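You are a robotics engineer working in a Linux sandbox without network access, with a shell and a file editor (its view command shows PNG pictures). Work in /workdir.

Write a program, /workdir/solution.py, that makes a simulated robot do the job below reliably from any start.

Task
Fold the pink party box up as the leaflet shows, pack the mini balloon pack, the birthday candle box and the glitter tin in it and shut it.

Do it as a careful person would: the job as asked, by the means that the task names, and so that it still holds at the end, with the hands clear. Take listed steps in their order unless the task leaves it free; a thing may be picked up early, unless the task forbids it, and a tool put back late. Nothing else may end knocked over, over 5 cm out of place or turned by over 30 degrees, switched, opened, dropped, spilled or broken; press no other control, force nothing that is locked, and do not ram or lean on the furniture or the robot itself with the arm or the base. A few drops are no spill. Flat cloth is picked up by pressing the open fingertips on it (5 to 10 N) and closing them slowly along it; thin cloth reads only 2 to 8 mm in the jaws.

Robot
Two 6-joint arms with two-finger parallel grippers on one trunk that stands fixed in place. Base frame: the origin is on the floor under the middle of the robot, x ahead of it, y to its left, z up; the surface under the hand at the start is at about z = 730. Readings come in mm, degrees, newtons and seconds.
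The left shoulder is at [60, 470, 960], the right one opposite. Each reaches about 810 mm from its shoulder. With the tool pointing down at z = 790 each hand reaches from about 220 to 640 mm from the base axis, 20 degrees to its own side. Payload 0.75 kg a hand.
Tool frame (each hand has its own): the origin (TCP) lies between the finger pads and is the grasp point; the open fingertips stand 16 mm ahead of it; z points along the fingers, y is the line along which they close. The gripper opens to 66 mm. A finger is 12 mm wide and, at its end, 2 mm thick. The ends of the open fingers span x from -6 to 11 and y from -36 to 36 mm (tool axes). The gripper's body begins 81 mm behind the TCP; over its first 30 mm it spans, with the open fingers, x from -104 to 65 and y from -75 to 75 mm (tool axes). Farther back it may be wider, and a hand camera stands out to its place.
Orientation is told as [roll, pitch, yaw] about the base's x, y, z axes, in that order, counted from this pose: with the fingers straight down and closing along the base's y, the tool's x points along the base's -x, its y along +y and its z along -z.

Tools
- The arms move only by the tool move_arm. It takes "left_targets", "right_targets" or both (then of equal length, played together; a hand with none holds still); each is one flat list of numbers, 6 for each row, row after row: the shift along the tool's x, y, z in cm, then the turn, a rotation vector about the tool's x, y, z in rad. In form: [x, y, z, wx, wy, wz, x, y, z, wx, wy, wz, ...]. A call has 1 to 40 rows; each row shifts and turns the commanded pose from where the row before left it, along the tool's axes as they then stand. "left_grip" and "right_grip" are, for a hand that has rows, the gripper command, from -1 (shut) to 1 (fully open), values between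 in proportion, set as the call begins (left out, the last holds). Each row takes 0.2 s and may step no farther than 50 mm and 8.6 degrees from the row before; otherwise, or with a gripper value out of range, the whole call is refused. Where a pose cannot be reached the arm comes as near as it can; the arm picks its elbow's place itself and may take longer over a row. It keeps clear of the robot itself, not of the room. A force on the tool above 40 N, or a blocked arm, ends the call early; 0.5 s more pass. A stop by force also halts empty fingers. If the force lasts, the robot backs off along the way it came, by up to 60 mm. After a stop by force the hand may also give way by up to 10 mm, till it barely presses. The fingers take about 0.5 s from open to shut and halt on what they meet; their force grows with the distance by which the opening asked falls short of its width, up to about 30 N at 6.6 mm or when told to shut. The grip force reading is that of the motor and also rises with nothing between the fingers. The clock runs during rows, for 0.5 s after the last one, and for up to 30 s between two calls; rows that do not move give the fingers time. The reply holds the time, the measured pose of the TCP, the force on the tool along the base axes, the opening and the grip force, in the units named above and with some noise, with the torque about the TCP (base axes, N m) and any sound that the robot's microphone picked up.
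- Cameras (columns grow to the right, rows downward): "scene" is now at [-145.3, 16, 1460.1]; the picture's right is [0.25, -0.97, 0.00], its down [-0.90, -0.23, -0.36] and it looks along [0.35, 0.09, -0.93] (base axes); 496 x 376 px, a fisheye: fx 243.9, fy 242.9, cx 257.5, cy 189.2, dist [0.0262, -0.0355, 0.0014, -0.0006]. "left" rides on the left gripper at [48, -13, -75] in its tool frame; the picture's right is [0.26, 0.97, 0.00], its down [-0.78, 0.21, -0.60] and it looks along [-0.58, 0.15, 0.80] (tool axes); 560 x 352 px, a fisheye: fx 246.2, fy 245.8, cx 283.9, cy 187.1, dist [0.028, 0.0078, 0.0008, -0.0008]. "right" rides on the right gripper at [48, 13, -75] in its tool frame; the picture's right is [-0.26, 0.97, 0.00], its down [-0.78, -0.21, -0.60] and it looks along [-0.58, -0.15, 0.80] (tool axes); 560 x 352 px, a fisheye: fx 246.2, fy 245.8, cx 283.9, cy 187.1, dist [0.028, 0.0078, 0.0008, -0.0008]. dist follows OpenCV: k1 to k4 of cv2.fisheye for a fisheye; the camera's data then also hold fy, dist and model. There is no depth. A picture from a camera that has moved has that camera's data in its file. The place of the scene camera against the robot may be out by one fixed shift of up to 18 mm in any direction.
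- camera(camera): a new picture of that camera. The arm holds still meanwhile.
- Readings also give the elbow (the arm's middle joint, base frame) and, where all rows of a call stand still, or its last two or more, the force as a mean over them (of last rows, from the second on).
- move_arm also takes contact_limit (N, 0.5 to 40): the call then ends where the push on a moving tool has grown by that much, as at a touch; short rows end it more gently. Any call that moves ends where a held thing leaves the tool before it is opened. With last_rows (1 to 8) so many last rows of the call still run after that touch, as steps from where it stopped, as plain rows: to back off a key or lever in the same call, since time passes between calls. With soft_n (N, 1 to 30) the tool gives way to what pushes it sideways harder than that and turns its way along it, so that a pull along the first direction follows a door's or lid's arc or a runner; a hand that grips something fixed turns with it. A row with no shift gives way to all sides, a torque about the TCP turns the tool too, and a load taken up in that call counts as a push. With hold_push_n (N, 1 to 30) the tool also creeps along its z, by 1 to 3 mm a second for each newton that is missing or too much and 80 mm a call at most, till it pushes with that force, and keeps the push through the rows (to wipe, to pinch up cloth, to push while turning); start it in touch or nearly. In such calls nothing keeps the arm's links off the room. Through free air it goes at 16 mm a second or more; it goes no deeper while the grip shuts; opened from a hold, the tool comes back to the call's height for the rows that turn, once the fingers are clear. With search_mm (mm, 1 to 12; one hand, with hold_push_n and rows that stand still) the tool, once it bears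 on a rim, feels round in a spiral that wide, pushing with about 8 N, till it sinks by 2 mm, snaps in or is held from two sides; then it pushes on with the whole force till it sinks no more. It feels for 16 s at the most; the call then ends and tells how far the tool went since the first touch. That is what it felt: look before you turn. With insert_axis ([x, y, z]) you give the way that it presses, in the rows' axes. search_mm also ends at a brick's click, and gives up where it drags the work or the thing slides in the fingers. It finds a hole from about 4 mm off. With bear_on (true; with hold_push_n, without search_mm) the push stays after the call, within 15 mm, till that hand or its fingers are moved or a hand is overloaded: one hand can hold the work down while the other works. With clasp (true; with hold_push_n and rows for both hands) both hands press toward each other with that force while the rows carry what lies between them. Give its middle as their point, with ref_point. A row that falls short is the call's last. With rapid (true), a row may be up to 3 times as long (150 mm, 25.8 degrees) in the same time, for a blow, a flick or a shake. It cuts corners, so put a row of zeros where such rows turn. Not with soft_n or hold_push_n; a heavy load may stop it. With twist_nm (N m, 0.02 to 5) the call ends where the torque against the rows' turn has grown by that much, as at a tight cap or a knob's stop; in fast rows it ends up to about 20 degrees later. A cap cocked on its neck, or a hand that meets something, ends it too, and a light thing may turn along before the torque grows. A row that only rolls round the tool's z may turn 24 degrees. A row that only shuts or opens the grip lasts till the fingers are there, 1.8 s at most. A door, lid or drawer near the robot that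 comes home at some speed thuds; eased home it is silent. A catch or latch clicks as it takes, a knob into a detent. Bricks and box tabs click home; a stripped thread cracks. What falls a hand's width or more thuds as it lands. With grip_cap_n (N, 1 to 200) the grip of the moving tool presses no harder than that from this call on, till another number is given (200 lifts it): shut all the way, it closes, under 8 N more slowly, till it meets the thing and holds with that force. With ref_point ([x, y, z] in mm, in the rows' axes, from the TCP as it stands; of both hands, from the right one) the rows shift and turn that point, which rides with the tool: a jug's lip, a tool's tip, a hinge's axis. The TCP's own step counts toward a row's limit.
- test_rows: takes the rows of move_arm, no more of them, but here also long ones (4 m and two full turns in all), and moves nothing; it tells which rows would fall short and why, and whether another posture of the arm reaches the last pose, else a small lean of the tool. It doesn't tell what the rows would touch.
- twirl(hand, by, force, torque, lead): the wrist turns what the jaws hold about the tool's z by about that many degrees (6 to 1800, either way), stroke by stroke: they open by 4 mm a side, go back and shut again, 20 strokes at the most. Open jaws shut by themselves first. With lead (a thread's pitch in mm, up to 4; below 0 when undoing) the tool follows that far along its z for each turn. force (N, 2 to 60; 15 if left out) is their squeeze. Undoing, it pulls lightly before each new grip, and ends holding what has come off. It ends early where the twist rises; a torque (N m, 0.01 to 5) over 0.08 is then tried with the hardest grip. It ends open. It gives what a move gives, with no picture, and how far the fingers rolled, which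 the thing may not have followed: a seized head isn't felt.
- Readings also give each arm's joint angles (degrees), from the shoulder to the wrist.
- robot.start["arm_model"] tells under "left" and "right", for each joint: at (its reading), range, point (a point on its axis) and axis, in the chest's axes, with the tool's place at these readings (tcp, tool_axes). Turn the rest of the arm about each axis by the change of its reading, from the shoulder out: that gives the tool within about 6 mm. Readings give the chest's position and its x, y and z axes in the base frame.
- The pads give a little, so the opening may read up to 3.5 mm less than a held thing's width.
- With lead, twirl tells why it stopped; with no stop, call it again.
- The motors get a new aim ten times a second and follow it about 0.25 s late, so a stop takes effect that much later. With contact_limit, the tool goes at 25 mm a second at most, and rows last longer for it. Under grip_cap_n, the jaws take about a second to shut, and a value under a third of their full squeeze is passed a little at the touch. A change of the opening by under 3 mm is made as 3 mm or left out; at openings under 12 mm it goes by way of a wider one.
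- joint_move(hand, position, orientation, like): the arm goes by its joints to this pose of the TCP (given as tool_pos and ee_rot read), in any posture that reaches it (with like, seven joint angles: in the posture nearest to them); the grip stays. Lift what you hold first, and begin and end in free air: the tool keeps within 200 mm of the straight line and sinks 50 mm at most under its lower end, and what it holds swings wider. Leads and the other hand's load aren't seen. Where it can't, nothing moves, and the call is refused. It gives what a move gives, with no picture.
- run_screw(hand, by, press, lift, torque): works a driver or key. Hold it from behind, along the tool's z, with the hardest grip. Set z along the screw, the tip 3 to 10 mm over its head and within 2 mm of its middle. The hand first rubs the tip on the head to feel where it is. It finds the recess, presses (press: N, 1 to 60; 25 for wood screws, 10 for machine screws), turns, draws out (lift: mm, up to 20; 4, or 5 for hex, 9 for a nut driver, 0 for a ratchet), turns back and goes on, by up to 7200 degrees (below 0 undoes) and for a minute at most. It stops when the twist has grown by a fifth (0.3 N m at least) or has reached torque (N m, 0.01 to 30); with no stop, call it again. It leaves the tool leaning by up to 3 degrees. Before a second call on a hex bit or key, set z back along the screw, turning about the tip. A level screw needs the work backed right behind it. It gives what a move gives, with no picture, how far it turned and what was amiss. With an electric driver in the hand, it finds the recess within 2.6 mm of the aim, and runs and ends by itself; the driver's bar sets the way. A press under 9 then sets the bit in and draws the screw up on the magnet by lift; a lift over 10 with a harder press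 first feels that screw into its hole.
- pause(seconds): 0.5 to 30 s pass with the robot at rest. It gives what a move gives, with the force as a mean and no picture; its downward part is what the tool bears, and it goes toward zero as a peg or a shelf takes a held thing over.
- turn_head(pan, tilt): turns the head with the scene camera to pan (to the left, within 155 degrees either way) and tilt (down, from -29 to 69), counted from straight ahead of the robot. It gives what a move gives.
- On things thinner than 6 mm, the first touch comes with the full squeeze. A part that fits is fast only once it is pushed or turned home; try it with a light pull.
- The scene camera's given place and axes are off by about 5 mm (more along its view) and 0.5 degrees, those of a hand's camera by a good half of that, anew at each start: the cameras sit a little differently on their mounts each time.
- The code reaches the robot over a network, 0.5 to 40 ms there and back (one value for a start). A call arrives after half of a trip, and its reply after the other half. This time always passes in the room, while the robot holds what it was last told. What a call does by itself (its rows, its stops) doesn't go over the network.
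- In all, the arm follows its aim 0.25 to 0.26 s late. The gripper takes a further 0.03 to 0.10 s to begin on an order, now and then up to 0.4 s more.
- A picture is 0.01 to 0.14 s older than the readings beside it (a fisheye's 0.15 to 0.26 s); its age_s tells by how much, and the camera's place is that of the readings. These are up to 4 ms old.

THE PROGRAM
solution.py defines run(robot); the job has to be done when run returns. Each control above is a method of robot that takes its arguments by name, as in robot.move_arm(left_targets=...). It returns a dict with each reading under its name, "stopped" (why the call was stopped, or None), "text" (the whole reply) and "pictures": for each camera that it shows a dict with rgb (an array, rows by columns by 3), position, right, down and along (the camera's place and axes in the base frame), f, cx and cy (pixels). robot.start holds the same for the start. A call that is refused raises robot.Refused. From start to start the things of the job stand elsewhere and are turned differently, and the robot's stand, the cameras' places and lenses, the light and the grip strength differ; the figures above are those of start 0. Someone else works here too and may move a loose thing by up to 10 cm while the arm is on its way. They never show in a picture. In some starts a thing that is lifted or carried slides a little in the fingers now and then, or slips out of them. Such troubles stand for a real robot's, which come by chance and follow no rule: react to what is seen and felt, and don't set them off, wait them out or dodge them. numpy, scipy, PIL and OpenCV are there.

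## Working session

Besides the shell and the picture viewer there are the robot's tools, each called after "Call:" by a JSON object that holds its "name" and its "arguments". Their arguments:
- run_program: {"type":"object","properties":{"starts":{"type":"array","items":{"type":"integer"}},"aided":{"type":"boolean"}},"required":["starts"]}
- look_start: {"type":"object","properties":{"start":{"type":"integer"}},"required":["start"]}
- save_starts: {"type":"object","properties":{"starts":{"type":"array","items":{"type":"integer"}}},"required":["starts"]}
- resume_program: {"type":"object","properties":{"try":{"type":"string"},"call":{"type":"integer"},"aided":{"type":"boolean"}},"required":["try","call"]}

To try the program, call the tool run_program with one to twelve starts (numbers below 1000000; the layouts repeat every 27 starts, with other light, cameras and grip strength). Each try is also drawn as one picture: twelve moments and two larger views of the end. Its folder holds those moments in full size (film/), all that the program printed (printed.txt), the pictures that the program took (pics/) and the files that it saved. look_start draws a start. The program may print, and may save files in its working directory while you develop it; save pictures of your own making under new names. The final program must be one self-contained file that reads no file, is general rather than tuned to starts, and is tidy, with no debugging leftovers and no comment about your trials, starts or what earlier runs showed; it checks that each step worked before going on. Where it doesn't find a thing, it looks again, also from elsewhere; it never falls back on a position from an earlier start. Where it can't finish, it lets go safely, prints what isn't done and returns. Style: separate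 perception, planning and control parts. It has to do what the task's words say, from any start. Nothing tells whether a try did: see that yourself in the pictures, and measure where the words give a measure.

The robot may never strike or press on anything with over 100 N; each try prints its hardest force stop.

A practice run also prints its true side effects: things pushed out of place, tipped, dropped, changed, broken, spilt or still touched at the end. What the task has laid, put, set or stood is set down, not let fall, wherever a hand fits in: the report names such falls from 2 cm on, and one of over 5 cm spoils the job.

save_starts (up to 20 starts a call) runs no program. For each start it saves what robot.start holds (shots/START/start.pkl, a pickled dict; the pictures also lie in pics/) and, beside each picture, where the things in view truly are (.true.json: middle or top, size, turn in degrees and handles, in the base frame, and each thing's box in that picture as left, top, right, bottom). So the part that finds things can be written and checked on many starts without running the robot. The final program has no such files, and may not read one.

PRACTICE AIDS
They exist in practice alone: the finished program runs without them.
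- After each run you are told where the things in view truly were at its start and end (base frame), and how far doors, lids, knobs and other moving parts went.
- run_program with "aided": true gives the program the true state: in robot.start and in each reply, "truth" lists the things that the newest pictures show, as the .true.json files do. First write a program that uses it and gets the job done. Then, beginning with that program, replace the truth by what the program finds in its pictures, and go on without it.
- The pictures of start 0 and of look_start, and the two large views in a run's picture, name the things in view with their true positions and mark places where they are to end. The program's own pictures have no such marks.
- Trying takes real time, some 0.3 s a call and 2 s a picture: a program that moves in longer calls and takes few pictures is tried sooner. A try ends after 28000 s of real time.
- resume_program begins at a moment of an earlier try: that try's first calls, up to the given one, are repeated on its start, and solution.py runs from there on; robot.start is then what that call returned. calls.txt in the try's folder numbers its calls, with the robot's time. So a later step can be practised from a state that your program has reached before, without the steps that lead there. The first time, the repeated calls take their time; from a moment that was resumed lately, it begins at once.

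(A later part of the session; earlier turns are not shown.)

Call:
{"name": "run_program", "arguments": {"starts": [230,123,203,212,221,223,149,136,210,140,208,217], "aided": true}}

```text
start 230: the program ran to its end; ended at 209 s after 142 calls; force stops 1, the hardest at 40 N; side effects: none; picture: runs/114_start230/film.png
truly, at the start (base frame, mm): pink party box middle [437.0, 256.0, 731.0], turned -75.0 degrees; mini balloon pack middle [417.0, -91.0, 747.0], turned 102.0 degrees; pink party box inside top [441.0, 257.0, 733.0], turned -75.0 degrees; birthday candle box middle [585.0, -68.0, 747.0], turned 95.0 degrees; glitter tin middle [501.0, -80.0, 747.0], turned 98.0 degrees; pink party box front wall middle [361.0, 236.0, 731.0], turned to 0.0 degrees (shut 90.0, open 0.0); pink party box left front ear middle [336.0, 335.0, 731.0], turned to -0.0 degrees (shut 90.0, open 0.0); pink party box left outer wall middle [408.0, 363.0, 731.0], turned to -0.0 degrees (shut 90.0, open 0.0); pink party box right front ear middle [388.0, 137.0, 731.0], turned to -0.0 degrees (shut 90.0, open 0.0); pink party box left wall top middle [400.0, 393.0, 731.0], turned to -0.0 degrees (shut 90.0, open 0.0); pink party box right outer wall middle [465.0, 149.0, 731.0], turned to -0.0 degrees (shut 90.0, open 0.0); pink party box left inner wall middle [393.0, 422.0, 731.0], turned to -0.0 degrees (shut 90.0, open 0.0); pink party box back wall middle [513.0, 276.0, 731.0], turned to -0.0 degrees (shut 90.0, open 0.0); pink party box left back ear middle [486.0, 375.0, 731.0], turned to 0.0 degrees (shut 90.0, open 0.0); pink party box right wall top middle [473.0, 119.0, 731.0], turned to -0.0 degrees (shut 90.0, open 0.0); pink party box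 right back ear middle [538.0, 177.0, 731.0], turned to 0.0 degrees (shut 90.0, open 0.0)
truly, at the end (base frame, mm): pink party box middle [395.0, 228.0, 732.0], turned -72.0 degrees; mini balloon pack middle [417.0, -91.0, 747.0], turned 102.0 degrees; pink party box inside top [399.0, 229.0, 733.0], turned -72.0 degrees; birthday candle box middle [585.0, -68.0, 747.0], turned 95.0 degrees; glitter tin middle [501.0, -80.0, 747.0], turned 98.0 degrees; pink party box front wall middle [340.0, 211.0, 758.0], turned to 76.7 degrees (shut 90.0, open 0.0); pink party box left front ear middle [309.0, 308.0, 757.0], turned to -1.4 degrees (shut 90.0, open 0.0); pink party box right front ear middle [371.0, 113.0, 757.0], turned to -1.4 degrees (shut 90.0, open 0.0); pink party box left outer wall middle [362.0, 334.0, 732.0], turned to 0.0 degrees (shut 90.0, open 0.0); pink party box left wall top middle [352.0, 363.0, 732.0], turned to -0.1 degrees (shut 90.0, open 0.0); pink party box back wall middle [471.0, 252.0, 731.0], turned to 0.2 degrees (shut 90.0, open 0.0); pink party box right outer wall middle [429.0, 122.0, 732.0], turned to 0.1 degrees (shut 90.0, open 0.0); pink party box left inner wall middle [343.0, 392.0, 732.0], turned to -0.0 degrees (shut 90.0, open 0.0); pink party box left back ear middle [438.0, 349.0, 732.0], turned to 0.1 degrees (shut 90.0, open 0.0); pink party box right wall top middle [438.0, 93.0, 732.0], turned to -0.0 degrees (shut 90.0, open 0.0); pink party box right back ear middle [500.0, 154.0, 732.0], turned to 0.0 degrees (shut 90.0, open 0.0)
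truly, parts that move: pink party box front wall turns from 90 (shut) to 0 (open) degrees: 0 at the start, 0 to 135.2 on the way, 76.7 at the end; pink party box left front ear turns from 90 (shut) to 0 (open) degrees: -0 at the start, -1.4 to 0.1 on the way, -1.4 at the end; pink party box left outer wall turns from 90 (shut) to 0 (open) degrees: -0 at the start, -0 to 0.4 on the way, 0 at the end; pink party box right front ear turns from 90 (shut) to 0 (open) degrees: -0 at the start, -1.4 to -0 on the way, -1.4 at the end; pink party box left wall top turns from 90 (shut) to 0 (open) degrees: -0 at the start, -0.1 to -0 on the way, -0.1 at the end; pink party box right outer wall turns from 90 (shut) to 0 (open) degrees: -0 at the start, -0 to 1 on the way, 0.1 at the end; pink party box left inner wall turns from 90 (shut) to 0 (open) degrees: -0 at the start, -0 to -0 on the way, -0 at the end; pink party box back wall turns from 90 (shut) to 0 (open) degrees: -0 at the start, -0 to 0.3 on the way, 0.2 at the end
Trouble in raising the front and back walls: stopped in row 12 (left hand): the force on the tool passed its limit at 40 N (the readings are from after the stop)

start 123: the program ran to its end; ended at 159 s after 120 calls; force stops 0; side effects: none; picture: runs/114_start123/film.png
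truly, at the start (base frame, mm): pink party box middle [342.0, 213.0, 731.0], turned -75.0 degrees; mini balloon pack middle [525.0, -195.0, 747.0], turned -121.0 degrees; pink party box inside top [346.0, 215.0, 733.0], turned -75.0 degrees; birthday candle box middle [387.0, -97.0, 747.0], turned -128.0 degrees; glitter tin middle [456.0, -146.0, 747.0], turned -125.0 degrees; pink party box right front ear middle [293.0, 95.0, 731.0], turned to -0.0 degrees (shut 90.0, open 0.0); pink party box right outer wall middle [371.0, 106.0, 731.0], turned to -0.0 degrees (shut 90.0, open 0.0); pink party box front wall middle [266.0, 193.0, 731.0], turned to 0.0 degrees (shut 90.0, open 0.0); pink party box right wall top middle [379.0, 76.0, 731.0], turned to -0.0 degrees (shut 90.0, open 0.0); goods board middle [456.0, -146.0, 734.0], turned -125.0 degrees; pink party box right inner wall middle [386.0, 48.0, 731.0], turned to -0.0 degrees (shut 90.0, open 0.0); pink party box right back ear middle [443.0, 135.0, 731.0], turned to 0.0 degrees (shut 90.0, open 0.0); pink party box back wall middle [418.0, 234.0, 731.0], turned to -0.0 degrees (shut 90.0, open 0.0); pink party box left front ear middle [240.0, 292.0, 731.0], turned to -0.0 degrees (shut 90.0, open 0.0); pink party box left outer wall middle [313.0, 321.0, 731.0], turned to -0.0 degrees (shut 90.0, open 0.0); pink party box left back ear middle [390.0, 332.0, 731.0], turned to 0.0 degrees (shut 90.0, open 0.0)
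truly, at the end (base frame, mm): pink party box middle [352.0, 209.0, 732.0], turned -74.0 degrees; mini balloon pack middle [525.0, -195.0, 747.0], turned -121.0 degrees; pink party box inside top [355.0, 210.0, 733.0], turned -74.0 degrees; birthday candle box middle [387.0, -97.0, 747.0], turned -128.0 degrees; glitter tin middle [456.0, -146.0, 747.0], turned -125.0 degrees; pink party box front wall middle [289.0, 192.0, 755.0], turned to 60.1 degrees (shut 90.0, open 0.0); pink party box left front ear middle [262.0, 290.0, 754.0], turned to 0.0 degrees (shut 90.0, open 0.0); pink party box left outer wall middle [322.0, 316.0, 732.0], turned to 0.1 degrees (shut 90.0, open 0.0); pink party box right front ear middle [317.0, 93.0, 754.0], turned to 0.0 degrees (shut 90.0, open 0.0); pink party box left wall top middle [313.0, 346.0, 732.0], turned to -0.0 degrees (shut 90.0, open 0.0); pink party box back wall middle [428.0, 231.0, 731.0], turned to 0.1 degrees (shut 90.0, open 0.0); pink party box right outer wall middle [382.0, 102.0, 732.0], turned to 0.2 degrees (shut 90.0, open 0.0); pink party box left inner wall middle [305.0, 375.0, 732.0], turned to -0.0 degrees (shut 90.0, open 0.0); pink party box left back ear middle [399.0, 329.0, 732.0], turned to 0.1 degrees (shut 90.0, open 0.0); pink party box right wall top middle [390.0, 73.0, 732.0], turned to -0.0 degrees (shut 90.0, open 0.0); pink party box right back ear middle [454.0, 132.0, 732.0], turned to 0.1 degrees (shut 90.0, open 0.0)
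truly, parts that move: pink party box right front ear turns from 90 (shut) to 0 (open) degrees: -0 at the start, -0 to -0 on the way, 0 at the end; pink party box right outer wall turns from 90 (shut) to 0 (open) degrees: -0 at the start, -0 to 0.3 on the way, 0.2 at the end; pink party box front wall turns from 90 (shut) to 0 (open) degrees: 0 at the start, 0 to 107.7 on the way, 60.1 at the end; pink party box right wall top turns from 90 (shut) to 0 (open) degrees: -0 at the start, -0 to -0 on the way, -0 at the end; pink party box right inner wall turns from 90 (shut) to 0 (open) degrees: -0 at the start, -0 to -0 on the way, -0 at the end; pink party box right back ear turns from 90 (shut) to 0 (open) degrees: 0 at the start, 0 to 0.1 on the way, 0.1 at the end; pink party box back wall turns from 90 (shut) to 0 (open) degrees: -0 at the start, -0 to 0.1 on the way, 0.1 at the end; pink party box left front ear turns from 90 (shut) to 0 (open) degrees: -0 at the start, -0 to -0 on the way, 0 at the end
before [362.0, 211.0, 732.0] 24.8 51.0
IoU 0.837
after [362.0, 211.0, 732.0] 24.4

start 203: the program ran to its end; ended at 155 s after 121 calls; force stops 0; side effects: none; picture: runs/114_start203/film.png
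truly, at the start (base frame, mm): pink party box middle [437.0, 256.0, 731.0], turned -75.0 degrees; mini balloon pack middle [417.0, -91.0, 747.0], turned 102.0 degrees; pink party box inside top [441.0, 257.0, 733.0], turned -75.0 degrees; birthday candle box middle [585.0, -68.0, 747.0], turned 95.0 degrees; glitter tin middle [501.0, -80.0, 747.0], turned 98.0 degrees; goods board middle [501.0, -80.0, 734.0], turned 98.0 degrees; pink party box front wall middle [361.0, 236.0, 731.0], turned to 0.0 degrees (shut 90.0, open 0.0); pink party box left front ear middle [336.0, 335.0, 731.0], turned to -0.0 degrees (shut 90.0, open 0.0); pink party box right inner wall middle [481.0, 90.0, 731.0], turned to -0.0 degrees (shut 90.0, open 0.0); pink party box right front ear middle [388.0, 137.0, 731.0], turned to -0.0 degrees (shut 90.0, open 0.0); pink party box left outer wall middle [408.0, 363.0, 731.0], turned to -0.0 degrees (shut 90.0, open 0.0); pink party box right wall top middle [473.0, 119.0, 731.0], turned to -0.0 degrees (shut 90.0, open 0.0); pink party box left wall top middle [400.0, 393.0, 731.0], turned to -0.0 degrees (shut 90.0, open 0.0); pink party box right outer wall middle [465.0, 149.0, 731.0], turned to -0.0 degrees (shut 90.0, open 0.0); pink party box left inner wall middle [393.0, 422.0, 731.0], turned to -0.0 degrees (shut 90.0, open 0.0); pink party box back wall middle [513.0, 276.0, 731.0], turned to -0.0 degrees (shut 90.0, open 0.0)
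truly, at the end (base frame, mm): pink party box middle [390.0, 224.0, 732.0], turned -74.0 degrees; mini balloon pack middle [417.0, -91.0, 747.0], turned 102.0 degrees; pink party box inside top [394.0, 225.0, 733.0], turned -74.0 degrees; birthday candle box middle [585.0, -68.0, 747.0], turned 95.0 degrees; glitter tin middle [501.0, -80.0, 747.0], turned 98.0 degrees; pink party box front wall middle [318.0, 204.0, 745.0], turned to 30.3 degrees (shut 90.0, open 0.0); pink party box right front ear middle [346.0, 105.0, 745.0], turned to 0.4 degrees (shut 90.0, open 0.0); pink party box left front ear middle [291.0, 302.0, 745.0], turned to 0.3 degrees (shut 90.0, open 0.0); pink party box right outer wall middle [420.0, 117.0, 732.0], turned to 0.3 degrees (shut 90.0, open 0.0); pink party box left outer wall middle [360.0, 331.0, 732.0], turned to 0.1 degrees (shut 90.0, open 0.0); pink party box back wall middle [466.0, 245.0, 732.0], turned to -0.0 degrees (shut 90.0, open 0.0); pink party box right wall top middle [428.0, 87.0, 732.0], turned to -0.0 degrees (shut 90.0, open 0.0); pink party box left wall top middle [351.0, 360.0, 732.0], turned to -0.0 degrees (shut 90.0, open 0.0); pink party box right back ear middle [492.0, 146.0, 732.0], turned to 0.0 degrees (shut 90.0, open 0.0); pink party box left back ear middle [437.0, 343.0, 732.0], turned to 0.0 degrees (shut 90.0, open 0.0); pink party box right inner wall middle [436.0, 59.0, 732.0], turned to -0.0 degrees (shut 90.0, open 0.0)
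truly, parts that move: pink party box front wall turns from 90 (shut) to 0 (open) degrees: 0 at the start, 0 to 66.6 on the way, 30.3 at the end; pink party box left front ear turns from 90 (shut) to 0 (open) degrees: -0 at the start, -0 to 0.3 on the way, 0.3 at the end; pink party box right inner wall turns from 90 (shut) to 0 (open) degrees: -0 at the start, -0 to -0 on the way, -0 at the end; pink party box right front ear turns from 90 (shut) to 0 (open) degrees: -0 at the start, -0 to 0.4 on the way, 0.4 at the end; pink party box left outer wall turns from 90 (shut) to 0 (open) degrees: -0 at the start, -0 to 0.2 on the way, 0.1 at the end; pink party box right wall top turns from 90 (shut) to 0 (open) degrees: -0 at the start, -0 to -0 on the way, -0 at the end; pink party box left wall top turns from 90 (shut) to 0 (open) degrees: -0 at the start, -0 to -0 on the way, -0 at the end; pink party box right outer wall turns from 90 (shut) to 0 (open) degrees: -0 at the start, -0 to 0.3 on the way, 0.3 at the end
before [390.0, 224.0, 731.0] 32.3 57.4
IoU 0.824
after [390.0, 224.0, 732.0] 30.3

start 212: the program ran to its end; ended at 159 s after 120 calls; force stops 0; side effects: none; picture: runs/114_start212/film.png
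truly, at the start (base frame, mm): pink party box middle [388.0, 224.0, 731.0], turned -97.0 degrees; mini balloon pack middle [413.0, -243.0, 747.0], turned 177.0 degrees; pink party box inside top [392.0, 224.0, 733.0], turned -97.0 degrees; birthday candle box middle [432.0, -75.0, 747.0], turned 170.0 degrees; glitter tin middle [423.0, -159.0, 747.0], turned 173.0 degrees; pink party box right outer wall middle [375.0, 114.0, 731.0], turned to -0.0 degrees (shut 90.0, open 0.0); pink party box back wall middle [467.0, 215.0, 731.0], turned to -0.0 degrees (shut 90.0, open 0.0); pink party box right back ear middle [454.0, 114.0, 731.0], turned to 0.0 degrees (shut 90.0, open 0.0); pink party box right wall top middle [372.0, 84.0, 731.0], turned to -0.0 degrees (shut 90.0, open 0.0); pink party box front wall middle [310.0, 234.0, 731.0], turned to 0.0 degrees (shut 90.0, open 0.0); pink party box right front ear middle [299.0, 132.0, 731.0], turned to -0.0 degrees (shut 90.0, open 0.0); pink party box right inner wall middle [368.0, 54.0, 731.0], turned to -0.0 degrees (shut 90.0, open 0.0); pink party box lid middle [544.0, 206.0, 731.0], turned to -0.0 degrees (shut 90.0, open 0.0); pink party box right lid wing middle [534.0, 115.0, 731.0], turned to 0.0 degrees (shut 90.0, open 0.0); pink party box left outer wall middle [401.0, 335.0, 731.0], turned to -0.0 degrees (shut 90.0, open 0.0); goods board middle [423.0, -159.0, 734.0], turned 173.0 degrees
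truly, at the end (base frame, mm): pink party box middle [352.0, 226.0, 732.0], turned -94.0 degrees; mini balloon pack middle [413.0, -243.0, 747.0], turned 177.0 degrees; pink party box inside top [356.0, 226.0, 733.0], turned -94.0 degrees; birthday candle box middle [432.0, -75.0, 747.0], turned 170.0 degrees; glitter tin middle [423.0, -159.0, 747.0], turned 173.0 degrees; pink party box front wall middle [293.0, 230.0, 758.0], turned to 74.7 degrees (shut 90.0, open 0.0); pink party box left front ear middle [301.0, 332.0, 757.0], turned to -0.5 degrees (shut 90.0, open 0.0); pink party box right front ear middle [286.0, 128.0, 757.0], turned to -0.5 degrees (shut 90.0, open 0.0); pink party box left outer wall middle [360.0, 337.0, 732.0], turned to 0.1 degrees (shut 90.0, open 0.0); pink party box left wall top middle [362.0, 368.0, 732.0], turned to -0.0 degrees (shut 90.0, open 0.0); pink party box back wall middle [431.0, 220.0, 732.0], turned to -0.0 degrees (shut 90.0, open 0.0); pink party box right outer wall middle [344.0, 115.0, 732.0], turned to 0.1 degrees (shut 90.0, open 0.0); pink party box left inner wall middle [364.0, 397.0, 732.0], turned to -0.0 degrees (shut 90.0, open 0.0); pink party box left back ear middle [436.0, 322.0, 732.0], turned to 0.1 degrees (shut 90.0, open 0.0); pink party box right wall top middle [341.0, 85.0, 732.0], turned to -0.0 degrees (shut 90.0, open 0.0); pink party box right back ear middle [422.0, 118.0, 732.0], turned to 0.0 degrees (shut 90.0, open 0.0)
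truly, parts that move: pink party box right outer wall turns from 90 (shut) to 0 (open) degrees: -0 at the start, -0 to 0.2 on the way, 0.1 at the end; pink party box back wall turns from 90 (shut) to 0 (open) degrees: -0 at the start, -0 to -0 on the way, -0 at the end; pink party box right back ear turns from 90 (shut) to 0 (open) degrees: 0 at the start, 0 to 0 on the way, 0 at the end; pink party box right wall top turns from 90 (shut) to 0 (open) degrees: -0 at the start, -0 to -0 on the way, -0 at the end; pink party box front wall turns from 90 (shut) to 0 (open) degrees: 0 at the start, 0 to 134.3 on the way, 74.7 at the end; pink party box right front ear turns from 90 (shut) to 0 (open) degrees: -0 at the start, -0.5 to -0 on the way, -0.5 at the end; pink party box right inner wall turns from 90 (shut) to 0 (open) degrees: -0 at the start, -0 to -0 on the way, -0 at the end; pink party box lid turns from 90 (shut) to 0 (open) degrees: -0 at the start, -0.1 to -0 on the way, -0 at the end
before [357.0, 225.0, 731.0] 27.9 54.0
IoU 0.829
after [357.0, 225.0, 732.0] 27.2

start 221: the program ran to its end; ended at 157 s after 113 calls; force stops 0; side effects: none; picture: runs/114_start221/film.png
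truly, at the start (base frame, mm): pink party box middle [470.0, 286.0, 731.0], turned -87.0 degrees; mini balloon pack middle [491.0, -233.0, 747.0], turned 162.0 degrees; pink party box inside top [474.0, 286.0, 733.0], turned -87.0 degrees; birthday candle box middle [555.0, -76.0, 747.0], turned 155.0 degrees; glitter tin middle [523.0, -154.0, 747.0], turned 158.0 degrees; pink party box right front ear middle [398.0, 180.0, 731.0], turned to -0.0 degrees (shut 90.0, open 0.0); pink party box front wall middle [391.0, 282.0, 731.0], turned to 0.0 degrees (shut 90.0, open 0.0); pink party box right outer wall middle [476.0, 175.0, 731.0], turned to -0.0 degrees (shut 90.0, open 0.0); goods board middle [523.0, -154.0, 734.0], turned 158.0 degrees; pink party box right wall top middle [478.0, 145.0, 731.0], turned to -0.0 degrees (shut 90.0, open 0.0); pink party box right inner wall middle [479.0, 115.0, 731.0], turned to -0.0 degrees (shut 90.0, open 0.0); pink party box left front ear middle [387.0, 384.0, 731.0], turned to -0.0 degrees (shut 90.0, open 0.0); pink party box right back ear middle [553.0, 188.0, 731.0], turned to 0.0 degrees (shut 90.0, open 0.0); pink party box back wall middle [549.0, 291.0, 731.0], turned to -0.0 degrees (shut 90.0, open 0.0); pink party box left outer wall middle [464.0, 397.0, 731.0], turned to -0.0 degrees (shut 90.0, open 0.0); pink party box left wall top middle [462.0, 428.0, 731.0], turned to -0.0 degrees (shut 90.0, open 0.0)
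truly, at the end (base frame, mm): pink party box middle [390.0, 233.0, 732.0], turned -87.0 degrees; mini balloon pack middle [491.0, -233.0, 747.0], turned 162.0 degrees; pink party box inside top [394.0, 233.0, 733.0], turned -87.0 degrees; birthday candle box middle [555.0, -76.0, 747.0], turned 155.0 degrees; glitter tin middle [523.0, -154.0, 747.0], turned 158.0 degrees; pink party box front wall middle [332.0, 231.0, 758.0], turned to 76.9 degrees (shut 90.0, open 0.0); pink party box left front ear middle [328.0, 333.0, 757.0], turned to -0.4 degrees (shut 90.0, open 0.0); pink party box left outer wall middle [385.0, 344.0, 732.0], turned to 0.1 degrees (shut 90.0, open 0.0); pink party box right front ear middle [337.0, 128.0, 757.0], turned to -0.4 degrees (shut 90.0, open 0.0); pink party box left wall top middle [384.0, 375.0, 732.0], turned to -0.1 degrees (shut 90.0, open 0.0); pink party box back wall middle [469.0, 237.0, 732.0], turned to -0.0 degrees (shut 90.0, open 0.0); pink party box right outer wall middle [395.0, 122.0, 732.0], turned to 0.1 degrees (shut 90.0, open 0.0); pink party box left inner wall middle [382.0, 405.0, 732.0], turned to -0.0 degrees (shut 90.0, open 0.0); pink party box left back ear middle [463.0, 339.0, 732.0], turned to 0.2 degrees (shut 90.0, open 0.0); pink party box right wall top middle [396.0, 91.0, 732.0], turned to -0.1 degrees (shut 90.0, open 0.0); pink party box right back ear middle [472.0, 134.0, 732.0], turned to 0.4 degrees (shut 90.0, open 0.0)
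truly, parts that move: pink party box right front ear turns from 90 (shut) to 0 (open) degrees: -0 at the start, -0.4 to -0 on the way, -0.4 at the end; pink party box front wall turns from 90 (shut) to 0 (open) degrees: 0 at the start, 0 to 134.3 on the way, 76.9 at the end; pink party box right outer wall turns from 90 (shut) to 0 (open) degrees: -0 at the start, -0 to 0.7 on the way, 0.1 at the end; pink party box right wall top turns from 90 (shut) to 0 (open) degrees: -0 at the start, -0.1 to -0 on the way, -0.1 at the end; pink party box right inner wall turns from 90 (shut) to 0 (open) degrees: -0 at the start, -0 to -0 on the way, -0 at the end; pink party box left front ear turns from 90 (shut) to 0 (open) degrees: -0 at the start, -0.4 to 0.1 on the way, -0.4 at the end; pink party box right back ear turns from 90 (shut) to 0 (open) degrees: 0 at the start, 0 to 0.4 on the way, 0.4 at the end; pink party box back wall turns from 90 (shut) to 0 (open) degrees: -0 at the start, -0.7 to 0.2 on the way, -0 at the end

start 223: the program ran to its end; ended at 161 s after 120 calls; force stops 0; side effects: none; picture: runs/114_start223/film.png
truly, at the start (base frame, mm): pink party box middle [351.0, 246.0, 731.0], turned -106.0 degrees; mini balloon pack middle [405.0, -82.0, 747.0], turned -24.0 degrees; pink party box inside top [355.0, 245.0, 733.0], turned -106.0 degrees; birthday candle box middle [326.0, -233.0, 747.0], turned -31.0 degrees; glitter tin middle [366.0, -158.0, 747.0], turned -28.0 degrees; goods board middle [366.0, -158.0, 734.0], turned -28.0 degrees; pink party box back wall middle [427.0, 224.0, 731.0], turned to -0.0 degrees (shut 90.0, open 0.0); pink party box left back ear middle [454.0, 323.0, 731.0], turned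 to 0.0 degrees (shut 90.0, open 0.0); pink party box left outer wall middle [382.0, 353.0, 731.0], turned to -0.0 degrees (shut 90.0, open 0.0); pink party box front wall middle [275.0, 268.0, 731.0], turned to 0.0 degrees (shut 90.0, open 0.0); pink party box left wall top middle [390.0, 382.0, 731.0], turned to -0.0 degrees (shut 90.0, open 0.0); pink party box right inner wall middle [303.0, 81.0, 731.0], turned to -0.0 degrees (shut 90.0, open 0.0); pink party box lid middle [501.0, 202.0, 731.0], turned to -0.0 degrees (shut 90.0, open 0.0); pink party box left front ear middle [305.0, 366.0, 731.0], turned to -0.0 degrees (shut 90.0, open 0.0); pink party box left lid wing middle [527.0, 291.0, 731.0], turned to 0.0 degrees (shut 90.0, open 0.0); pink party box right back ear middle [397.0, 126.0, 731.0], turned to 0.0 degrees (shut 90.0, open 0.0)
truly, at the end (base frame, mm): pink party box middle [356.0, 228.0, 732.0], turned -104.0 degrees; mini balloon pack middle [405.0, -82.0, 747.0], turned -24.0 degrees; pink party box inside top [359.0, 227.0, 733.0], turned -104.0 degrees; birthday candle box middle [326.0, -233.0, 747.0], turned -31.0 degrees; glitter tin middle [366.0, -158.0, 747.0], turned -28.0 degrees; pink party box front wall middle [300.0, 242.0, 758.0], turned to 78.5 degrees (shut 90.0, open 0.0); pink party box left front ear middle [325.0, 341.0, 757.0], turned to -1.1 degrees (shut 90.0, open 0.0); pink party box left outer wall middle [383.0, 336.0, 732.0], turned to 0.0 degrees (shut 90.0, open 0.0); pink party box right front ear middle [275.0, 143.0, 757.0], turned to -1.1 degrees (shut 90.0, open 0.0); pink party box left wall top middle [390.0, 366.0, 732.0], turned to -0.0 degrees (shut 90.0, open 0.0); pink party box back wall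 middle [432.0, 209.0, 731.0], turned to 0.0 degrees (shut 90.0, open 0.0); pink party box right outer wall middle [329.0, 121.0, 732.0], turned to 0.0 degrees (shut 90.0, open 0.0); pink party box left inner wall middle [397.0, 395.0, 732.0], turned to -0.0 degrees (shut 90.0, open 0.0); pink party box left back ear middle [456.0, 309.0, 732.0], turned to 0.1 degrees (shut 90.0, open 0.0); pink party box right wall top middle [321.0, 91.0, 732.0], turned to -0.0 degrees (shut 90.0, open 0.0); pink party box right back ear middle [406.0, 110.0, 732.0], turned to 0.0 degrees (shut 90.0, open 0.0)
truly, parts that move: pink party box back wall turns from 90 (shut) to 0 (open) degrees: -0 at the start, -0 to 0.1 on the way, 0 at the end; pink party box left back ear turns from 90 (shut) to 0 (open) degrees: 0 at the start, 0 to 0.1 on the way, 0.1 at the end; pink party box left outer wall turns from 90 (shut) to 0 (open) degrees: -0 at the start, -0 to 0.4 on the way, 0 at the end; pink party box front wall turns from 90 (shut) to 0 (open) degrees: 0 at the start, 0 to 136.5 on the way, 78.5 at the end; pink party box left wall top turns from 90 (shut) to 0 (open) degrees: -0 at the start, -0 to -0 on the way, -0 at the end; pink party box right inner wall turns from 90 (shut) to 0 (open) degrees: -0 at the start, -0 to -0 on the way, -0 at the end; pink party box lid turns from 90 (shut) to 0 (open) degrees: -0 at the start, -0 to -0 on the way, -0 at the end; pink party box left front ear turns from 90 (shut) to 0 (open) degrees: -0 at the start, -3.8 to -0 on the way, -1.1 at the end
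before [365.0, 225.0, 731.0] 29.4 55.1
IoU 0.807
after [365.0, 225.0, 732.0] 28.9

start 149: the program ran to its end; ended at 158 s after 120 calls; force stops 0; side effects: none; picture: runs/114_start149/film.png
truly, at the start (base frame, mm): pink party box middle [437.0, 256.0, 731.0], turned -75.0 degrees; mini balloon pack middle [417.0, -91.0, 747.0], turned 102.0 degrees; pink party box inside top [441.0, 257.0, 733.0], turned -75.0 degrees; birthday candle box middle [585.0, -68.0, 747.0], turned 95.0 degrees; glitter tin middle [501.0, -80.0, 747.0], turned 98.0 degrees; pink party box front wall middle [361.0, 236.0, 731.0], turned to 0.0 degrees (shut 90.0, open 0.0); pink party box left front ear middle [336.0, 335.0, 731.0], turned to -0.0 degrees (shut 90.0, open 0.0); pink party box left outer wall middle [408.0, 363.0, 731.0], turned to -0.0 degrees (shut 90.0, open 0.0); pink party box right front ear middle [388.0, 137.0, 731.0], turned to -0.0 degrees (shut 90.0, open 0.0); pink party box left wall top middle [400.0, 393.0, 731.0], turned to -0.0 degrees (shut 90.0, open 0.0); pink party box right outer wall middle [465.0, 149.0, 731.0], turned to -0.0 degrees (shut 90.0, open 0.0); pink party box back wall middle [513.0, 276.0, 731.0], turned to -0.0 degrees (shut 90.0, open 0.0); pink party box left inner wall middle [393.0, 422.0, 731.0], turned to -0.0 degrees (shut 90.0, open 0.0); pink party box left back ear middle [486.0, 375.0, 731.0], turned to 0.0 degrees (shut 90.0, open 0.0); pink party box right wall top middle [473.0, 119.0, 731.0], turned to -0.0 degrees (shut 90.0, open 0.0); pink party box right back ear middle [538.0, 177.0, 731.0], turned to 0.0 degrees (shut 90.0, open 0.0)
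truly, at the end (base frame, mm): pink party box middle [404.0, 232.0, 732.0], turned -73.0 degrees; mini balloon pack middle [417.0, -91.0, 747.0], turned 102.0 degrees; pink party box inside top [408.0, 233.0, 733.0], turned -73.0 degrees; birthday candle box middle [585.0, -68.0, 747.0], turned 95.0 degrees; glitter tin middle [501.0, -80.0, 747.0], turned 98.0 degrees; pink party box front wall middle [349.0, 215.0, 758.0], turned to 78.3 degrees (shut 90.0, open 0.0); pink party box left front ear middle [319.0, 313.0, 757.0], turned to -1.3 degrees (shut 90.0, open 0.0); pink party box left outer wall middle [372.0, 338.0, 732.0], turned to 0.0 degrees (shut 90.0, open 0.0); pink party box right front ear middle [379.0, 117.0, 757.0], turned to -1.3 degrees (shut 90.0, open 0.0); pink party box left wall top middle [363.0, 368.0, 732.0], turned to -0.0 degrees (shut 90.0, open 0.0); pink party box back wall middle [480.0, 255.0, 732.0], turned to -0.0 degrees (shut 90.0, open 0.0); pink party box right outer wall middle [436.0, 126.0, 732.0], turned to 0.1 degrees (shut 90.0, open 0.0); pink party box left inner wall middle [354.0, 396.0, 732.0], turned to -0.0 degrees (shut 90.0, open 0.0); pink party box left back ear middle [449.0, 352.0, 732.0], turned to 0.3 degrees (shut 90.0, open 0.0); pink party box right wall top middle [445.0, 96.0, 732.0], turned to -0.0 degrees (shut 90.0, open 0.0); pink party box right back ear middle [508.0, 156.0, 732.0], turned to 0.3 degrees (shut 90.0, open 0.0)
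truly, parts that move: pink party box front wall turns from 90 (shut) to 0 (open) degrees: 0 at the start, 0 to 135.7 on the way, 78.3 at the end; pink party box left front ear turns from 90 (shut) to 0 (open) degrees: -0 at the start, -2.5 to 0.3 on the way, -1.3 at the end; pink party box left outer wall turns from 90 (shut) to 0 (open) degrees: -0 at the start, -0 to 0.2 on the way, 0 at the end; pink party box right front ear turns from 90 (shut) to 0 (open) degrees: -0 at the start, -2.5 to 0.1 on the way, -1.3 at the end; pink party box left wall top turns from 90 (shut) to 0 (open) degrees: -0 at the start, -0 to -0 on the way, -0 at the end; pink party box right outer wall turns from 90 (shut) to 0 (open) degrees: -0 at the start, -0 to 0.4 on the way, 0.1 at the end; pink party box back wall turns from 90 (shut) to 0 (open) degrees: -0 at the start, -0 to -0 on the way, -0 at the end; pink party box left inner wall turns from 90 (shut) to 0 (open) degrees: -0 at the start, -0 to -0 on the way, -0 at the end
before [410.0, 234.0, 731.0] 30.8 55.4
IoU 0.826
after [410.0, 234.0, 732.0] 29.5

start 136: the program ran to its end; ended at 161 s after 120 calls; force stops 0; side effects: none; picture: runs/114_start136/film.png
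truly, at the start (base frame, mm): pink party box middle [309.0, 226.0, 731.0], turned -98.0 degrees; mini balloon pack middle [439.0, -95.0, 747.0], turned -37.0 degrees; pink party box inside top [313.0, 226.0, 733.0], turned -98.0 degrees; birthday candle box middle [329.0, -225.0, 747.0], turned -44.0 degrees; glitter tin middle [384.0, -160.0, 747.0], turned -41.0 degrees; goods board middle [384.0, -160.0, 734.0], turned -41.0 degrees; pink party box back wall middle [388.0, 215.0, 731.0], turned to -0.0 degrees (shut 90.0, open 0.0); pink party box left back ear middle [400.0, 317.0, 731.0], turned to 0.0 degrees (shut 90.0, open 0.0); pink party box left outer wall middle [325.0, 336.0, 731.0], turned to -0.0 degrees (shut 90.0, open 0.0); pink party box right back ear middle [372.0, 114.0, 731.0], turned to 0.0 degrees (shut 90.0, open 0.0); pink party box right inner wall middle [286.0, 56.0, 731.0], turned to -0.0 degrees (shut 90.0, open 0.0); pink party box front wall middle [232.0, 237.0, 731.0], turned to 0.0 degrees (shut 90.0, open 0.0); pink party box lid middle [464.0, 205.0, 731.0], turned to -0.0 degrees (shut 90.0, open 0.0); pink party box right outer wall middle [294.0, 116.0, 731.0], turned to -0.0 degrees (shut 90.0, open 0.0); link lead middle [640.0, -147.0, 733.0]; pink party box left wall top middle [329.0, 367.0, 731.0], turned to -0.0 degrees (shut 90.0, open 0.0)
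truly, at the end (base frame, mm): pink party box middle [351.0, 220.0, 732.0], turned -97.0 degrees; mini balloon pack middle [439.0, -95.0, 747.0], turned -37.0 degrees; pink party box inside top [355.0, 219.0, 733.0], turned -97.0 degrees; birthday candle box middle [329.0, -225.0, 747.0], turned -44.0 degrees; glitter tin middle [384.0, -160.0, 747.0], turned -41.0 degrees; pink party box front wall middle [295.0, 227.0, 758.0], turned to 77.7 degrees (shut 90.0, open 0.0); pink party box left front ear middle [307.0, 329.0, 757.0], turned to -1.3 degrees (shut 90.0, open 0.0); pink party box left outer wall middle [366.0, 330.0, 732.0], turned to 0.1 degrees (shut 90.0, open 0.0); pink party box right front ear middle [281.0, 126.0, 757.0], turned to -1.3 degrees (shut 90.0, open 0.0); pink party box left wall top middle [370.0, 360.0, 732.0], turned to -0.0 degrees (shut 90.0, open 0.0); pink party box back wall middle [430.0, 210.0, 732.0], turned to -0.0 degrees (shut 90.0, open 0.0); pink party box right outer wall middle [337.0, 110.0, 732.0], turned to 0.0 degrees (shut 90.0, open 0.0); pink party box left inner wall middle [373.0, 390.0, 732.0], turned to -0.0 degrees (shut 90.0, open 0.0); pink party box left back ear middle [441.0, 311.0, 732.0], turned to 0.0 degrees (shut 90.0, open 0.0); pink party box right wall top middle [333.0, 79.0, 732.0], turned to -0.0 degrees (shut 90.0, open 0.0); pink party box right back ear middle [415.0, 108.0, 732.0], turned to 0.3 degrees (shut 90.0, open 0.0)
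truly, parts that move: pink party box back wall turns from 90 (shut) to 0 (open) degrees: -0 at the start, -0 to 0.1 on the way, -0 at the end; pink party box left back ear turns from 90 (shut) to 0 (open) degrees: 0 at the start, 0 to 0.1 on the way, 0 at the end; pink party box left outer wall turns from 90 (shut) to 0 (open) degrees: -0 at the start, -0 to 0.2 on the way, 0.1 at the end; pink party box right back ear turns from 90 (shut) to 0 (open) degrees: 0 at the start, 0 to 0.3 on the way, 0.3 at the end; pink party box right inner wall turns from 90 (shut) to 0 (open) degrees: -0 at the start, -0 to -0 on the way, 0 at the end; pink party box front wall turns from 90 (shut) to 0 (open) degrees: 0 at the start, 0 to 135.9 on the way, 77.7 at the end; pink party box lid turns from 90 (shut) to 0 (open) degrees: -0 at the start, -0 to -0 on the way, 0 at the end; pink party box right outer wall turns from 90 (shut) to 0 (open) degrees: -0 at the start, -0 to 0.5 on the way, 0 at the end
before [356.0, 219.0, 731.0] 31.4 56.1
IoU 0.819
after [356.0, 219.0, 732.0] 30.4

start 210: the program ran to its end; ended at 161 s after 120 calls; force stops 0; side effects: none; picture: runs/114_start210/film.png
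truly, at the start (base frame, mm): pink party box middle [297.0, 240.0, 731.0], turned -78.0 degrees; mini balloon pack middle [410.0, -115.0, 747.0], turned -81.0 degrees; pink party box inside top [301.0, 241.0, 733.0], turned -78.0 degrees; birthday candle box middle [241.0, -131.0, 747.0], turned -88.0 degrees; glitter tin middle [326.0, -123.0, 747.0], turned -85.0 degrees; pink party box left lid wing middle [431.0, 363.0, 731.0], turned to 0.0 degrees (shut 90.0, open 0.0); pink party box tuck flap middle [522.0, 288.0, 731.0], turned to -0.0 degrees (shut 90.0, open 0.0); pink party box lid middle [450.0, 273.0, 731.0], turned to -0.0 degrees (shut 90.0, open 0.0); pink party box left back ear middle [351.0, 356.0, 731.0], turned to 0.0 degrees (shut 90.0, open 0.0); pink party box back wall middle [374.0, 256.0, 731.0], turned to -0.0 degrees (shut 90.0, open 0.0); goods board middle [326.0, -123.0, 734.0], turned -85.0 degrees; link plug middle [618.0, 256.0, 738.0], turned 11.0 degrees; pink party box right lid wing middle [470.0, 183.0, 731.0], turned to 0.0 degrees (shut 90.0, open 0.0); pink party box left outer wall middle [274.0, 348.0, 731.0], turned to -0.0 degrees (shut 90.0, open 0.0); link plug middle [662.0, 256.0, 738.0], turned 14.0 degrees; pink party box left wall top middle [267.0, 378.0, 731.0], turned to -0.0 degrees (shut 90.0, open 0.0)
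truly, at the end (base frame, mm): pink party box middle [348.0, 217.0, 732.0], turned -77.0 degrees; mini balloon pack middle [410.0, -115.0, 747.0], turned -81.0 degrees; pink party box inside top [352.0, 218.0, 733.0], turned -77.0 degrees; birthday candle box middle [241.0, -131.0, 747.0], turned -88.0 degrees; glitter tin middle [326.0, -123.0, 747.0], turned -85.0 degrees; pink party box front wall middle [292.0, 204.0, 758.0], turned to 77.6 degrees (shut 90.0, open 0.0); pink party box left front ear middle [268.0, 303.0, 757.0], turned to -1.4 degrees (shut 90.0, open 0.0); pink party box left outer wall middle [323.0, 325.0, 732.0], turned to 0.1 degrees (shut 90.0, open 0.0); pink party box right front ear middle [315.0, 104.0, 757.0], turned to -1.4 degrees (shut 90.0, open 0.0); pink party box left wall top middle [316.0, 355.0, 732.0], turned to -0.0 degrees (shut 90.0, open 0.0); pink party box back wall middle [425.0, 235.0, 732.0], turned to -0.0 degrees (shut 90.0, open 0.0); pink party box right outer wall middle [373.0, 109.0, 732.0], turned to 0.1 degrees (shut 90.0, open 0.0); pink party box left inner wall middle [309.0, 384.0, 732.0], turned to -0.0 degrees (shut 90.0, open 0.0); pink party box left back ear middle [400.0, 334.0, 732.0], turned to 0.1 degrees (shut 90.0, open 0.0); pink party box right wall top middle [380.0, 78.0, 732.0], turned to -0.1 degrees (shut 90.0, open 0.0); pink party box right back ear middle [446.0, 135.0, 732.0], turned to 0.0 degrees (shut 90.0, open 0.0)
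truly, parts that move: pink party box left lid wing turns from 90 (shut) to 0 (open) degrees: 0 at the start, 0 to 0 on the way, 0 at the end; pink party box tuck flap turns from 90 (shut) to 0 (open) degrees: -0 at the start, -0 to -0 on the way, -0 at the end; pink party box lid turns from 90 (shut) to 0 (open) degrees: -0 at the start, -0 to -0 on the way, -0 at the end; pink party box left back ear turns from 90 (shut) to 0 (open) degrees: 0 at the start, 0 to 0.1 on the way, 0.1 at the end; pink party box back wall turns from 90 (shut) to 0 (open) degrees: -0 at the start, -0 to 0.1 on the way, -0 at the end; pink party box right lid wing turns from 90 (shut) to 0 (open) degrees: 0 at the start, 0 to 0 on the way, 0 at the end; pink party box left outer wall turns from 90 (shut) to 0 (open) degrees: -0 at the start, -0 to 0.4 on the way, 0.1 at the end; pink party box left wall top turns from 90 (shut) to 0 (open) degrees: -0 at the start, -0 to -0 on the way, -0 at the end
before [354.0, 217.0, 731.0] 31.1 57.0
IoU 0.827
after [353.0, 217.0, 732.0] 30.1

start 140: the program ran to its end; ended at 161 s after 120 calls; force stops 0; side effects: none; picture: runs/114_start140/film.png
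truly, at the start (base frame, mm): pink party box middle [470.0, 286.0, 731.0], turned -87.0 degrees; mini balloon pack middle [491.0, -233.0, 747.0], turned 162.0 degrees; pink party box inside top [474.0, 286.0, 733.0], turned -87.0 degrees; birthday candle box middle [555.0, -76.0, 747.0], turned 155.0 degrees; glitter tin middle [523.0, -154.0, 747.0], turned 158.0 degrees; goods board middle [523.0, -154.0, 734.0], turned 158.0 degrees; pink party box right front ear middle [398.0, 180.0, 731.0], turned to -0.0 degrees (shut 90.0, open 0.0); pink party box front wall middle [391.0, 282.0, 731.0], turned to 0.0 degrees (shut 90.0, open 0.0); pink party box right outer wall middle [476.0, 175.0, 731.0], turned to -0.0 degrees (shut 90.0, open 0.0); pink party box right wall top middle [478.0, 145.0, 731.0], turned to -0.0 degrees (shut 90.0, open 0.0); pink party box right inner wall middle [479.0, 115.0, 731.0], turned to -0.0 degrees (shut 90.0, open 0.0); pink party box left front ear middle [387.0, 384.0, 731.0], turned to -0.0 degrees (shut 90.0, open 0.0); pink party box right back ear middle [553.0, 188.0, 731.0], turned to 0.0 degrees (shut 90.0, open 0.0); pink party box left outer wall middle [464.0, 397.0, 731.0], turned to -0.0 degrees (shut 90.0, open 0.0); pink party box back wall middle [549.0, 291.0, 731.0], turned to -0.0 degrees (shut 90.0, open 0.0); pink party box left wall top middle [462.0, 428.0, 731.0], turned to -0.0 degrees (shut 90.0, open 0.0)
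truly, at the end (base frame, mm): pink party box middle [420.0, 231.0, 732.0], turned -84.0 degrees; mini balloon pack middle [491.0, -233.0, 747.0], turned 162.0 degrees; pink party box inside top [424.0, 231.0, 733.0], turned -84.0 degrees; birthday candle box middle [555.0, -76.0, 747.0], turned 155.0 degrees; glitter tin middle [523.0, -154.0, 747.0], turned 158.0 degrees; pink party box front wall middle [363.0, 225.0, 758.0], turned to 78.4 degrees (shut 90.0, open 0.0); pink party box left front ear middle [353.0, 327.0, 757.0], turned to -1.0 degrees (shut 90.0, open 0.0); pink party box right front ear middle [373.0, 123.0, 757.0], turned to -1.0 degrees (shut 90.0, open 0.0); pink party box left outer wall middle [409.0, 341.0, 732.0], turned to 0.0 degrees (shut 90.0, open 0.0); pink party box left wall top middle [406.0, 372.0, 732.0], turned to -0.0 degrees (shut 90.0, open 0.0); pink party box back wall middle [499.0, 239.0, 732.0], turned to -0.0 degrees (shut 90.0, open 0.0); pink party box right outer wall middle [431.0, 120.0, 732.0], turned to 0.1 degrees (shut 90.0, open 0.0); pink party box left inner wall middle [403.0, 402.0, 732.0], turned to -0.0 degrees (shut 90.0, open 0.0); pink party box left back ear middle [487.0, 340.0, 732.0], turned to 0.1 degrees (shut 90.0, open 0.0); pink party box right wall top middle [434.0, 90.0, 732.0], turned to -0.1 degrees (shut 90.0, open 0.0); pink party box right back ear middle [507.0, 137.0, 732.0], turned to 0.5 degrees (shut 90.0, open 0.0)
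truly, parts that move: pink party box right front ear turns from 90 (shut) to 0 (open) degrees: -0 at the start, -4.3 to -0 on the way, -1 at the end; pink party box front wall turns from 90 (shut) to 0 (open) degrees: 0 at the start, 0 to 136.9 on the way, 78.4 at the end; pink party box right outer wall turns from 90 (shut) to 0 (open) degrees: -0 at the start, -0 to 0.9 on the way, 0.1 at the end; pink party box right wall top turns from 90 (shut) to 0 (open) degrees: -0 at the start, -0.1 to -0 on the way, -0.1 at the end; pink party box right inner wall turns from 90 (shut) to 0 (open) degrees: -0 at the start, -0 to -0 on the way, -0 at the end; pink party box left front ear turns from 90 (shut) to 0 (open) degrees: -0 at the start, -4.3 to 0.1 on the way, -1 at the end; pink party box right back ear turns from 90 (shut) to 0 (open) degrees: 0 at the start, 0 to 0.5 on the way, 0.5 at the end; pink party box left outer wall turns from 90 (shut) to 0 (open) degrees: -0 at the start, -0 to 0.4 on the way, 0 at the end
before [427.0, 230.0, 731.0] 31.9 49.9
IoU 0.836
after [426.0, 230.0, 732.0] 30.3

start 208: the program ran to its end; ended at 160 s after 120 calls; force stops 0; side effects: none; picture: runs/114_start208/film.png
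truly, at the start (base frame, mm): pink party box middle [303.0, 259.0, 731.0], turned -81.0 degrees; mini balloon pack middle [361.0, -43.0, 747.0], turned -3.0 degrees; pink party box inside top [307.0, 260.0, 733.0], turned -81.0 degrees; birthday candle box middle [339.0, -212.0, 747.0], turned -10.0 degrees; glitter tin middle [350.0, -127.0, 747.0], turned -7.0 degrees; goods board middle [350.0, -127.0, 734.0], turned -7.0 degrees; pink party box right inner wall middle [330.0, 89.0, 731.0], turned to -0.0 degrees (shut 90.0, open 0.0); pink party box back wall middle [381.0, 271.0, 731.0], turned to -0.0 degrees (shut 90.0, open 0.0); pink party box right wall top middle [325.0, 119.0, 731.0], turned to -0.0 degrees (shut 90.0, open 0.0); pink party box right back ear middle [396.0, 170.0, 731.0], turned to 0.0 degrees (shut 90.0, open 0.0); pink party box lid middle [458.0, 283.0, 731.0], turned to -0.0 degrees (shut 90.0, open 0.0); pink party box right lid wing middle [472.0, 192.0, 731.0], turned to 0.0 degrees (shut 90.0, open 0.0); pink party box right outer wall middle [320.0, 149.0, 731.0], turned to -0.0 degrees (shut 90.0, open 0.0); pink party box left back ear middle [364.0, 372.0, 731.0], turned to 0.0 degrees (shut 90.0, open 0.0); pink party box left lid wing middle [444.0, 374.0, 731.0], turned to 0.0 degrees (shut 90.0, open 0.0); pink party box left outer wall middle [286.0, 369.0, 731.0], turned to -0.0 degrees (shut 90.0, open 0.0)
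truly, at the end (base frame, mm): pink party box middle [354.0, 221.0, 732.0], turned -82.0 degrees; mini balloon pack middle [361.0, -43.0, 747.0], turned -3.0 degrees; pink party box inside top [357.0, 222.0, 733.0], turned -82.0 degrees; birthday candle box middle [339.0, -212.0, 747.0], turned -10.0 degrees; glitter tin middle [350.0, -127.0, 747.0], turned -7.0 degrees; pink party box front wall middle [297.0, 214.0, 758.0], turned to 77.3 degrees (shut 90.0, open 0.0); pink party box left front ear middle [283.0, 315.0, 757.0], turned to -1.3 degrees (shut 90.0, open 0.0); pink party box right front ear middle [310.0, 112.0, 757.0], turned to -1.3 degrees (shut 90.0, open 0.0); pink party box left outer wall middle [339.0, 331.0, 732.0], turned to 0.0 degrees (shut 90.0, open 0.0); pink party box left wall top middle [335.0, 362.0, 732.0], turned to 0.0 degrees (shut 90.0, open 0.0); pink party box back wall middle [432.0, 232.0, 732.0], turned to -0.0 degrees (shut 90.0, open 0.0); pink party box right outer wall middle [368.0, 111.0, 732.0], turned to 0.0 degrees (shut 90.0, open 0.0); pink party box left inner wall middle [331.0, 392.0, 732.0], turned to 0.0 degrees (shut 90.0, open 0.0); pink party box left back ear middle [417.0, 333.0, 732.0], turned to 0.1 degrees (shut 90.0, open 0.0); pink party box right wall top middle [372.0, 81.0, 732.0], turned to -0.0 degrees (shut 90.0, open 0.0); pink party box right back ear middle [444.0, 130.0, 732.0], turned to 0.0 degrees (shut 90.0, open 0.0)
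truly, parts that move: pink party box right inner wall turns from 90 (shut) to 0 (open) degrees: -0 at the start, -0 to -0 on the way, -0 at the end; pink party box back wall turns from 90 (shut) to 0 (open) degrees: -0 at the start, -0 to 0.1 on the way, -0 at the end; pink party box right wall top turns from 90 (shut) to 0 (open) degrees: -0 at the start, -0 to -0 on the way, -0 at the end; pink party box right back ear turns from 90 (shut) to 0 (open) degrees: 0 at the start, 0 to 0 on the way, 0 at the end; pink party box lid turns from 90 (shut) to 0 (open) degrees: -0 at the start, -0 to -0 on the way, -0 at the end; pink party box right lid wing turns from 90 (shut) to 0 (open) degrees: 0 at the start, 0 to 0 on the way, 0 at the end; pink party box right outer wall turns from 90 (shut) to 0 (open) degrees: -0 at the start, -0 to 0.4 on the way, 0 at the end; pink party box left back ear turns from 90 (shut) to 0 (open) degrees: 0 at the start, 0 to 0.1 on the way, 0.1 at the end
before [358.0, 221.0, 731.0] 29.4 54.7
IoU 0.820
after [358.0, 221.0, 732.0] 29.0

start 217: the program ran to its end; ended at 157 s after 120 calls; force stops 0; side effects: none; picture: runs/114_start217/film.png
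truly, at the start (base frame, mm): pink party box middle [309.0, 226.0, 731.0], turned -98.0 degrees; mini balloon pack middle [439.0, -95.0, 747.0], turned -37.0 degrees; pink party box inside top [313.0, 226.0, 733.0], turned -98.0 degrees; birthday candle box middle [329.0, -225.0, 747.0], turned -44.0 degrees; glitter tin middle [384.0, -160.0, 747.0], turned -41.0 degrees; pink party box back wall middle [388.0, 215.0, 731.0], turned to -0.0 degrees (shut 90.0, open 0.0); pink party box left back ear middle [400.0, 317.0, 731.0], turned to 0.0 degrees (shut 90.0, open 0.0); pink party box left outer wall middle [325.0, 336.0, 731.0], turned to -0.0 degrees (shut 90.0, open 0.0); pink party box front wall middle [232.0, 237.0, 731.0], turned to 0.0 degrees (shut 90.0, open 0.0); pink party box right back ear middle [372.0, 114.0, 731.0], turned to 0.0 degrees (shut 90.0, open 0.0); pink party box lid middle [464.0, 205.0, 731.0], turned to -0.0 degrees (shut 90.0, open 0.0); pink party box right outer wall middle [294.0, 116.0, 731.0], turned to -0.0 degrees (shut 90.0, open 0.0); pink party box left wall top middle [329.0, 367.0, 731.0], turned to -0.0 degrees (shut 90.0, open 0.0); pink party box left front ear middle [247.0, 338.0, 731.0], turned to -0.0 degrees (shut 90.0, open 0.0); pink party box left lid wing middle [478.0, 296.0, 731.0], turned to 0.0 degrees (shut 90.0, open 0.0); pink party box right wall top middle [290.0, 86.0, 731.0], turned to -0.0 degrees (shut 90.0, open 0.0)
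truly, at the end (base frame, mm): pink party box middle [351.0, 218.0, 732.0], turned -97.0 degrees; mini balloon pack middle [439.0, -95.0, 747.0], turned -37.0 degrees; pink party box inside top [355.0, 217.0, 733.0], turned -97.0 degrees; birthday candle box middle [329.0, -225.0, 747.0], turned -44.0 degrees; glitter tin middle [384.0, -160.0, 747.0], turned -41.0 degrees; pink party box front wall middle [295.0, 225.0, 758.0], turned to 78.0 degrees (shut 90.0, open 0.0); pink party box left front ear middle [307.0, 326.0, 757.0], turned to -1.3 degrees (shut 90.0, open 0.0); pink party box left outer wall middle [365.0, 328.0, 732.0], turned to 0.1 degrees (shut 90.0, open 0.0); pink party box right front ear middle [282.0, 123.0, 757.0], turned to -1.3 degrees (shut 90.0, open 0.0); pink party box left wall top middle [369.0, 359.0, 732.0], turned to -0.0 degrees (shut 90.0, open 0.0); pink party box back wall middle [430.0, 208.0, 732.0], turned to -0.0 degrees (shut 90.0, open 0.0); pink party box right outer wall middle [338.0, 108.0, 732.0], turned to 0.1 degrees (shut 90.0, open 0.0); pink party box left inner wall middle [373.0, 388.0, 732.0], turned to -0.0 degrees (shut 90.0, open 0.0); pink party box left back ear middle [441.0, 310.0, 732.0], turned to 0.1 degrees (shut 90.0, open 0.0); pink party box right wall top middle [334.0, 77.0, 732.0], turned to 0.0 degrees (shut 90.0, open 0.0); pink party box right back ear middle [416.0, 107.0, 732.0], turned to 0.0 degrees (shut 90.0, open 0.0)
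truly, parts that move: pink party box back wall turns from 90 (shut) to 0 (open) degrees: -0 at the start, -0.1 to 0.1 on the way, -0 at the end; pink party box left back ear turns from 90 (shut) to 0 (open) degrees: 0 at the start, 0 to 0.1 on the way, 0.1 at the end; pink party box left outer wall turns from 90 (shut) to 0 (open) degrees: -0 at the start, -0 to 0.4 on the way, 0.1 at the end; pink party box front wall turns from 90 (shut) to 0 (open) degrees: 0 at the start, 0 to 136.4 on the way, 78 at the end; pink party box right back ear turns from 90 (shut) to 0 (open) degrees: 0 at the start, 0 to 0 on the way, 0 at the end; pink party box lid turns from 90 (shut) to 0 (open) degrees: -0 at the start, -0 to -0 on the way, -0 at the end; pink party box right outer wall turns from 90 (shut) to 0 (open) degrees: -0 at the start, -0 to 0.2 on the way, 0.1 at the end; pink party box left wall top turns from 90 (shut) to 0 (open) degrees: -0 at the start, -0 to -0 on the way, -0 at the end
before [358.0, 217.0, 731.0] 31.7 56.6
IoU 0.827
after [358.0, 217.0, 732.0] 30.3
```

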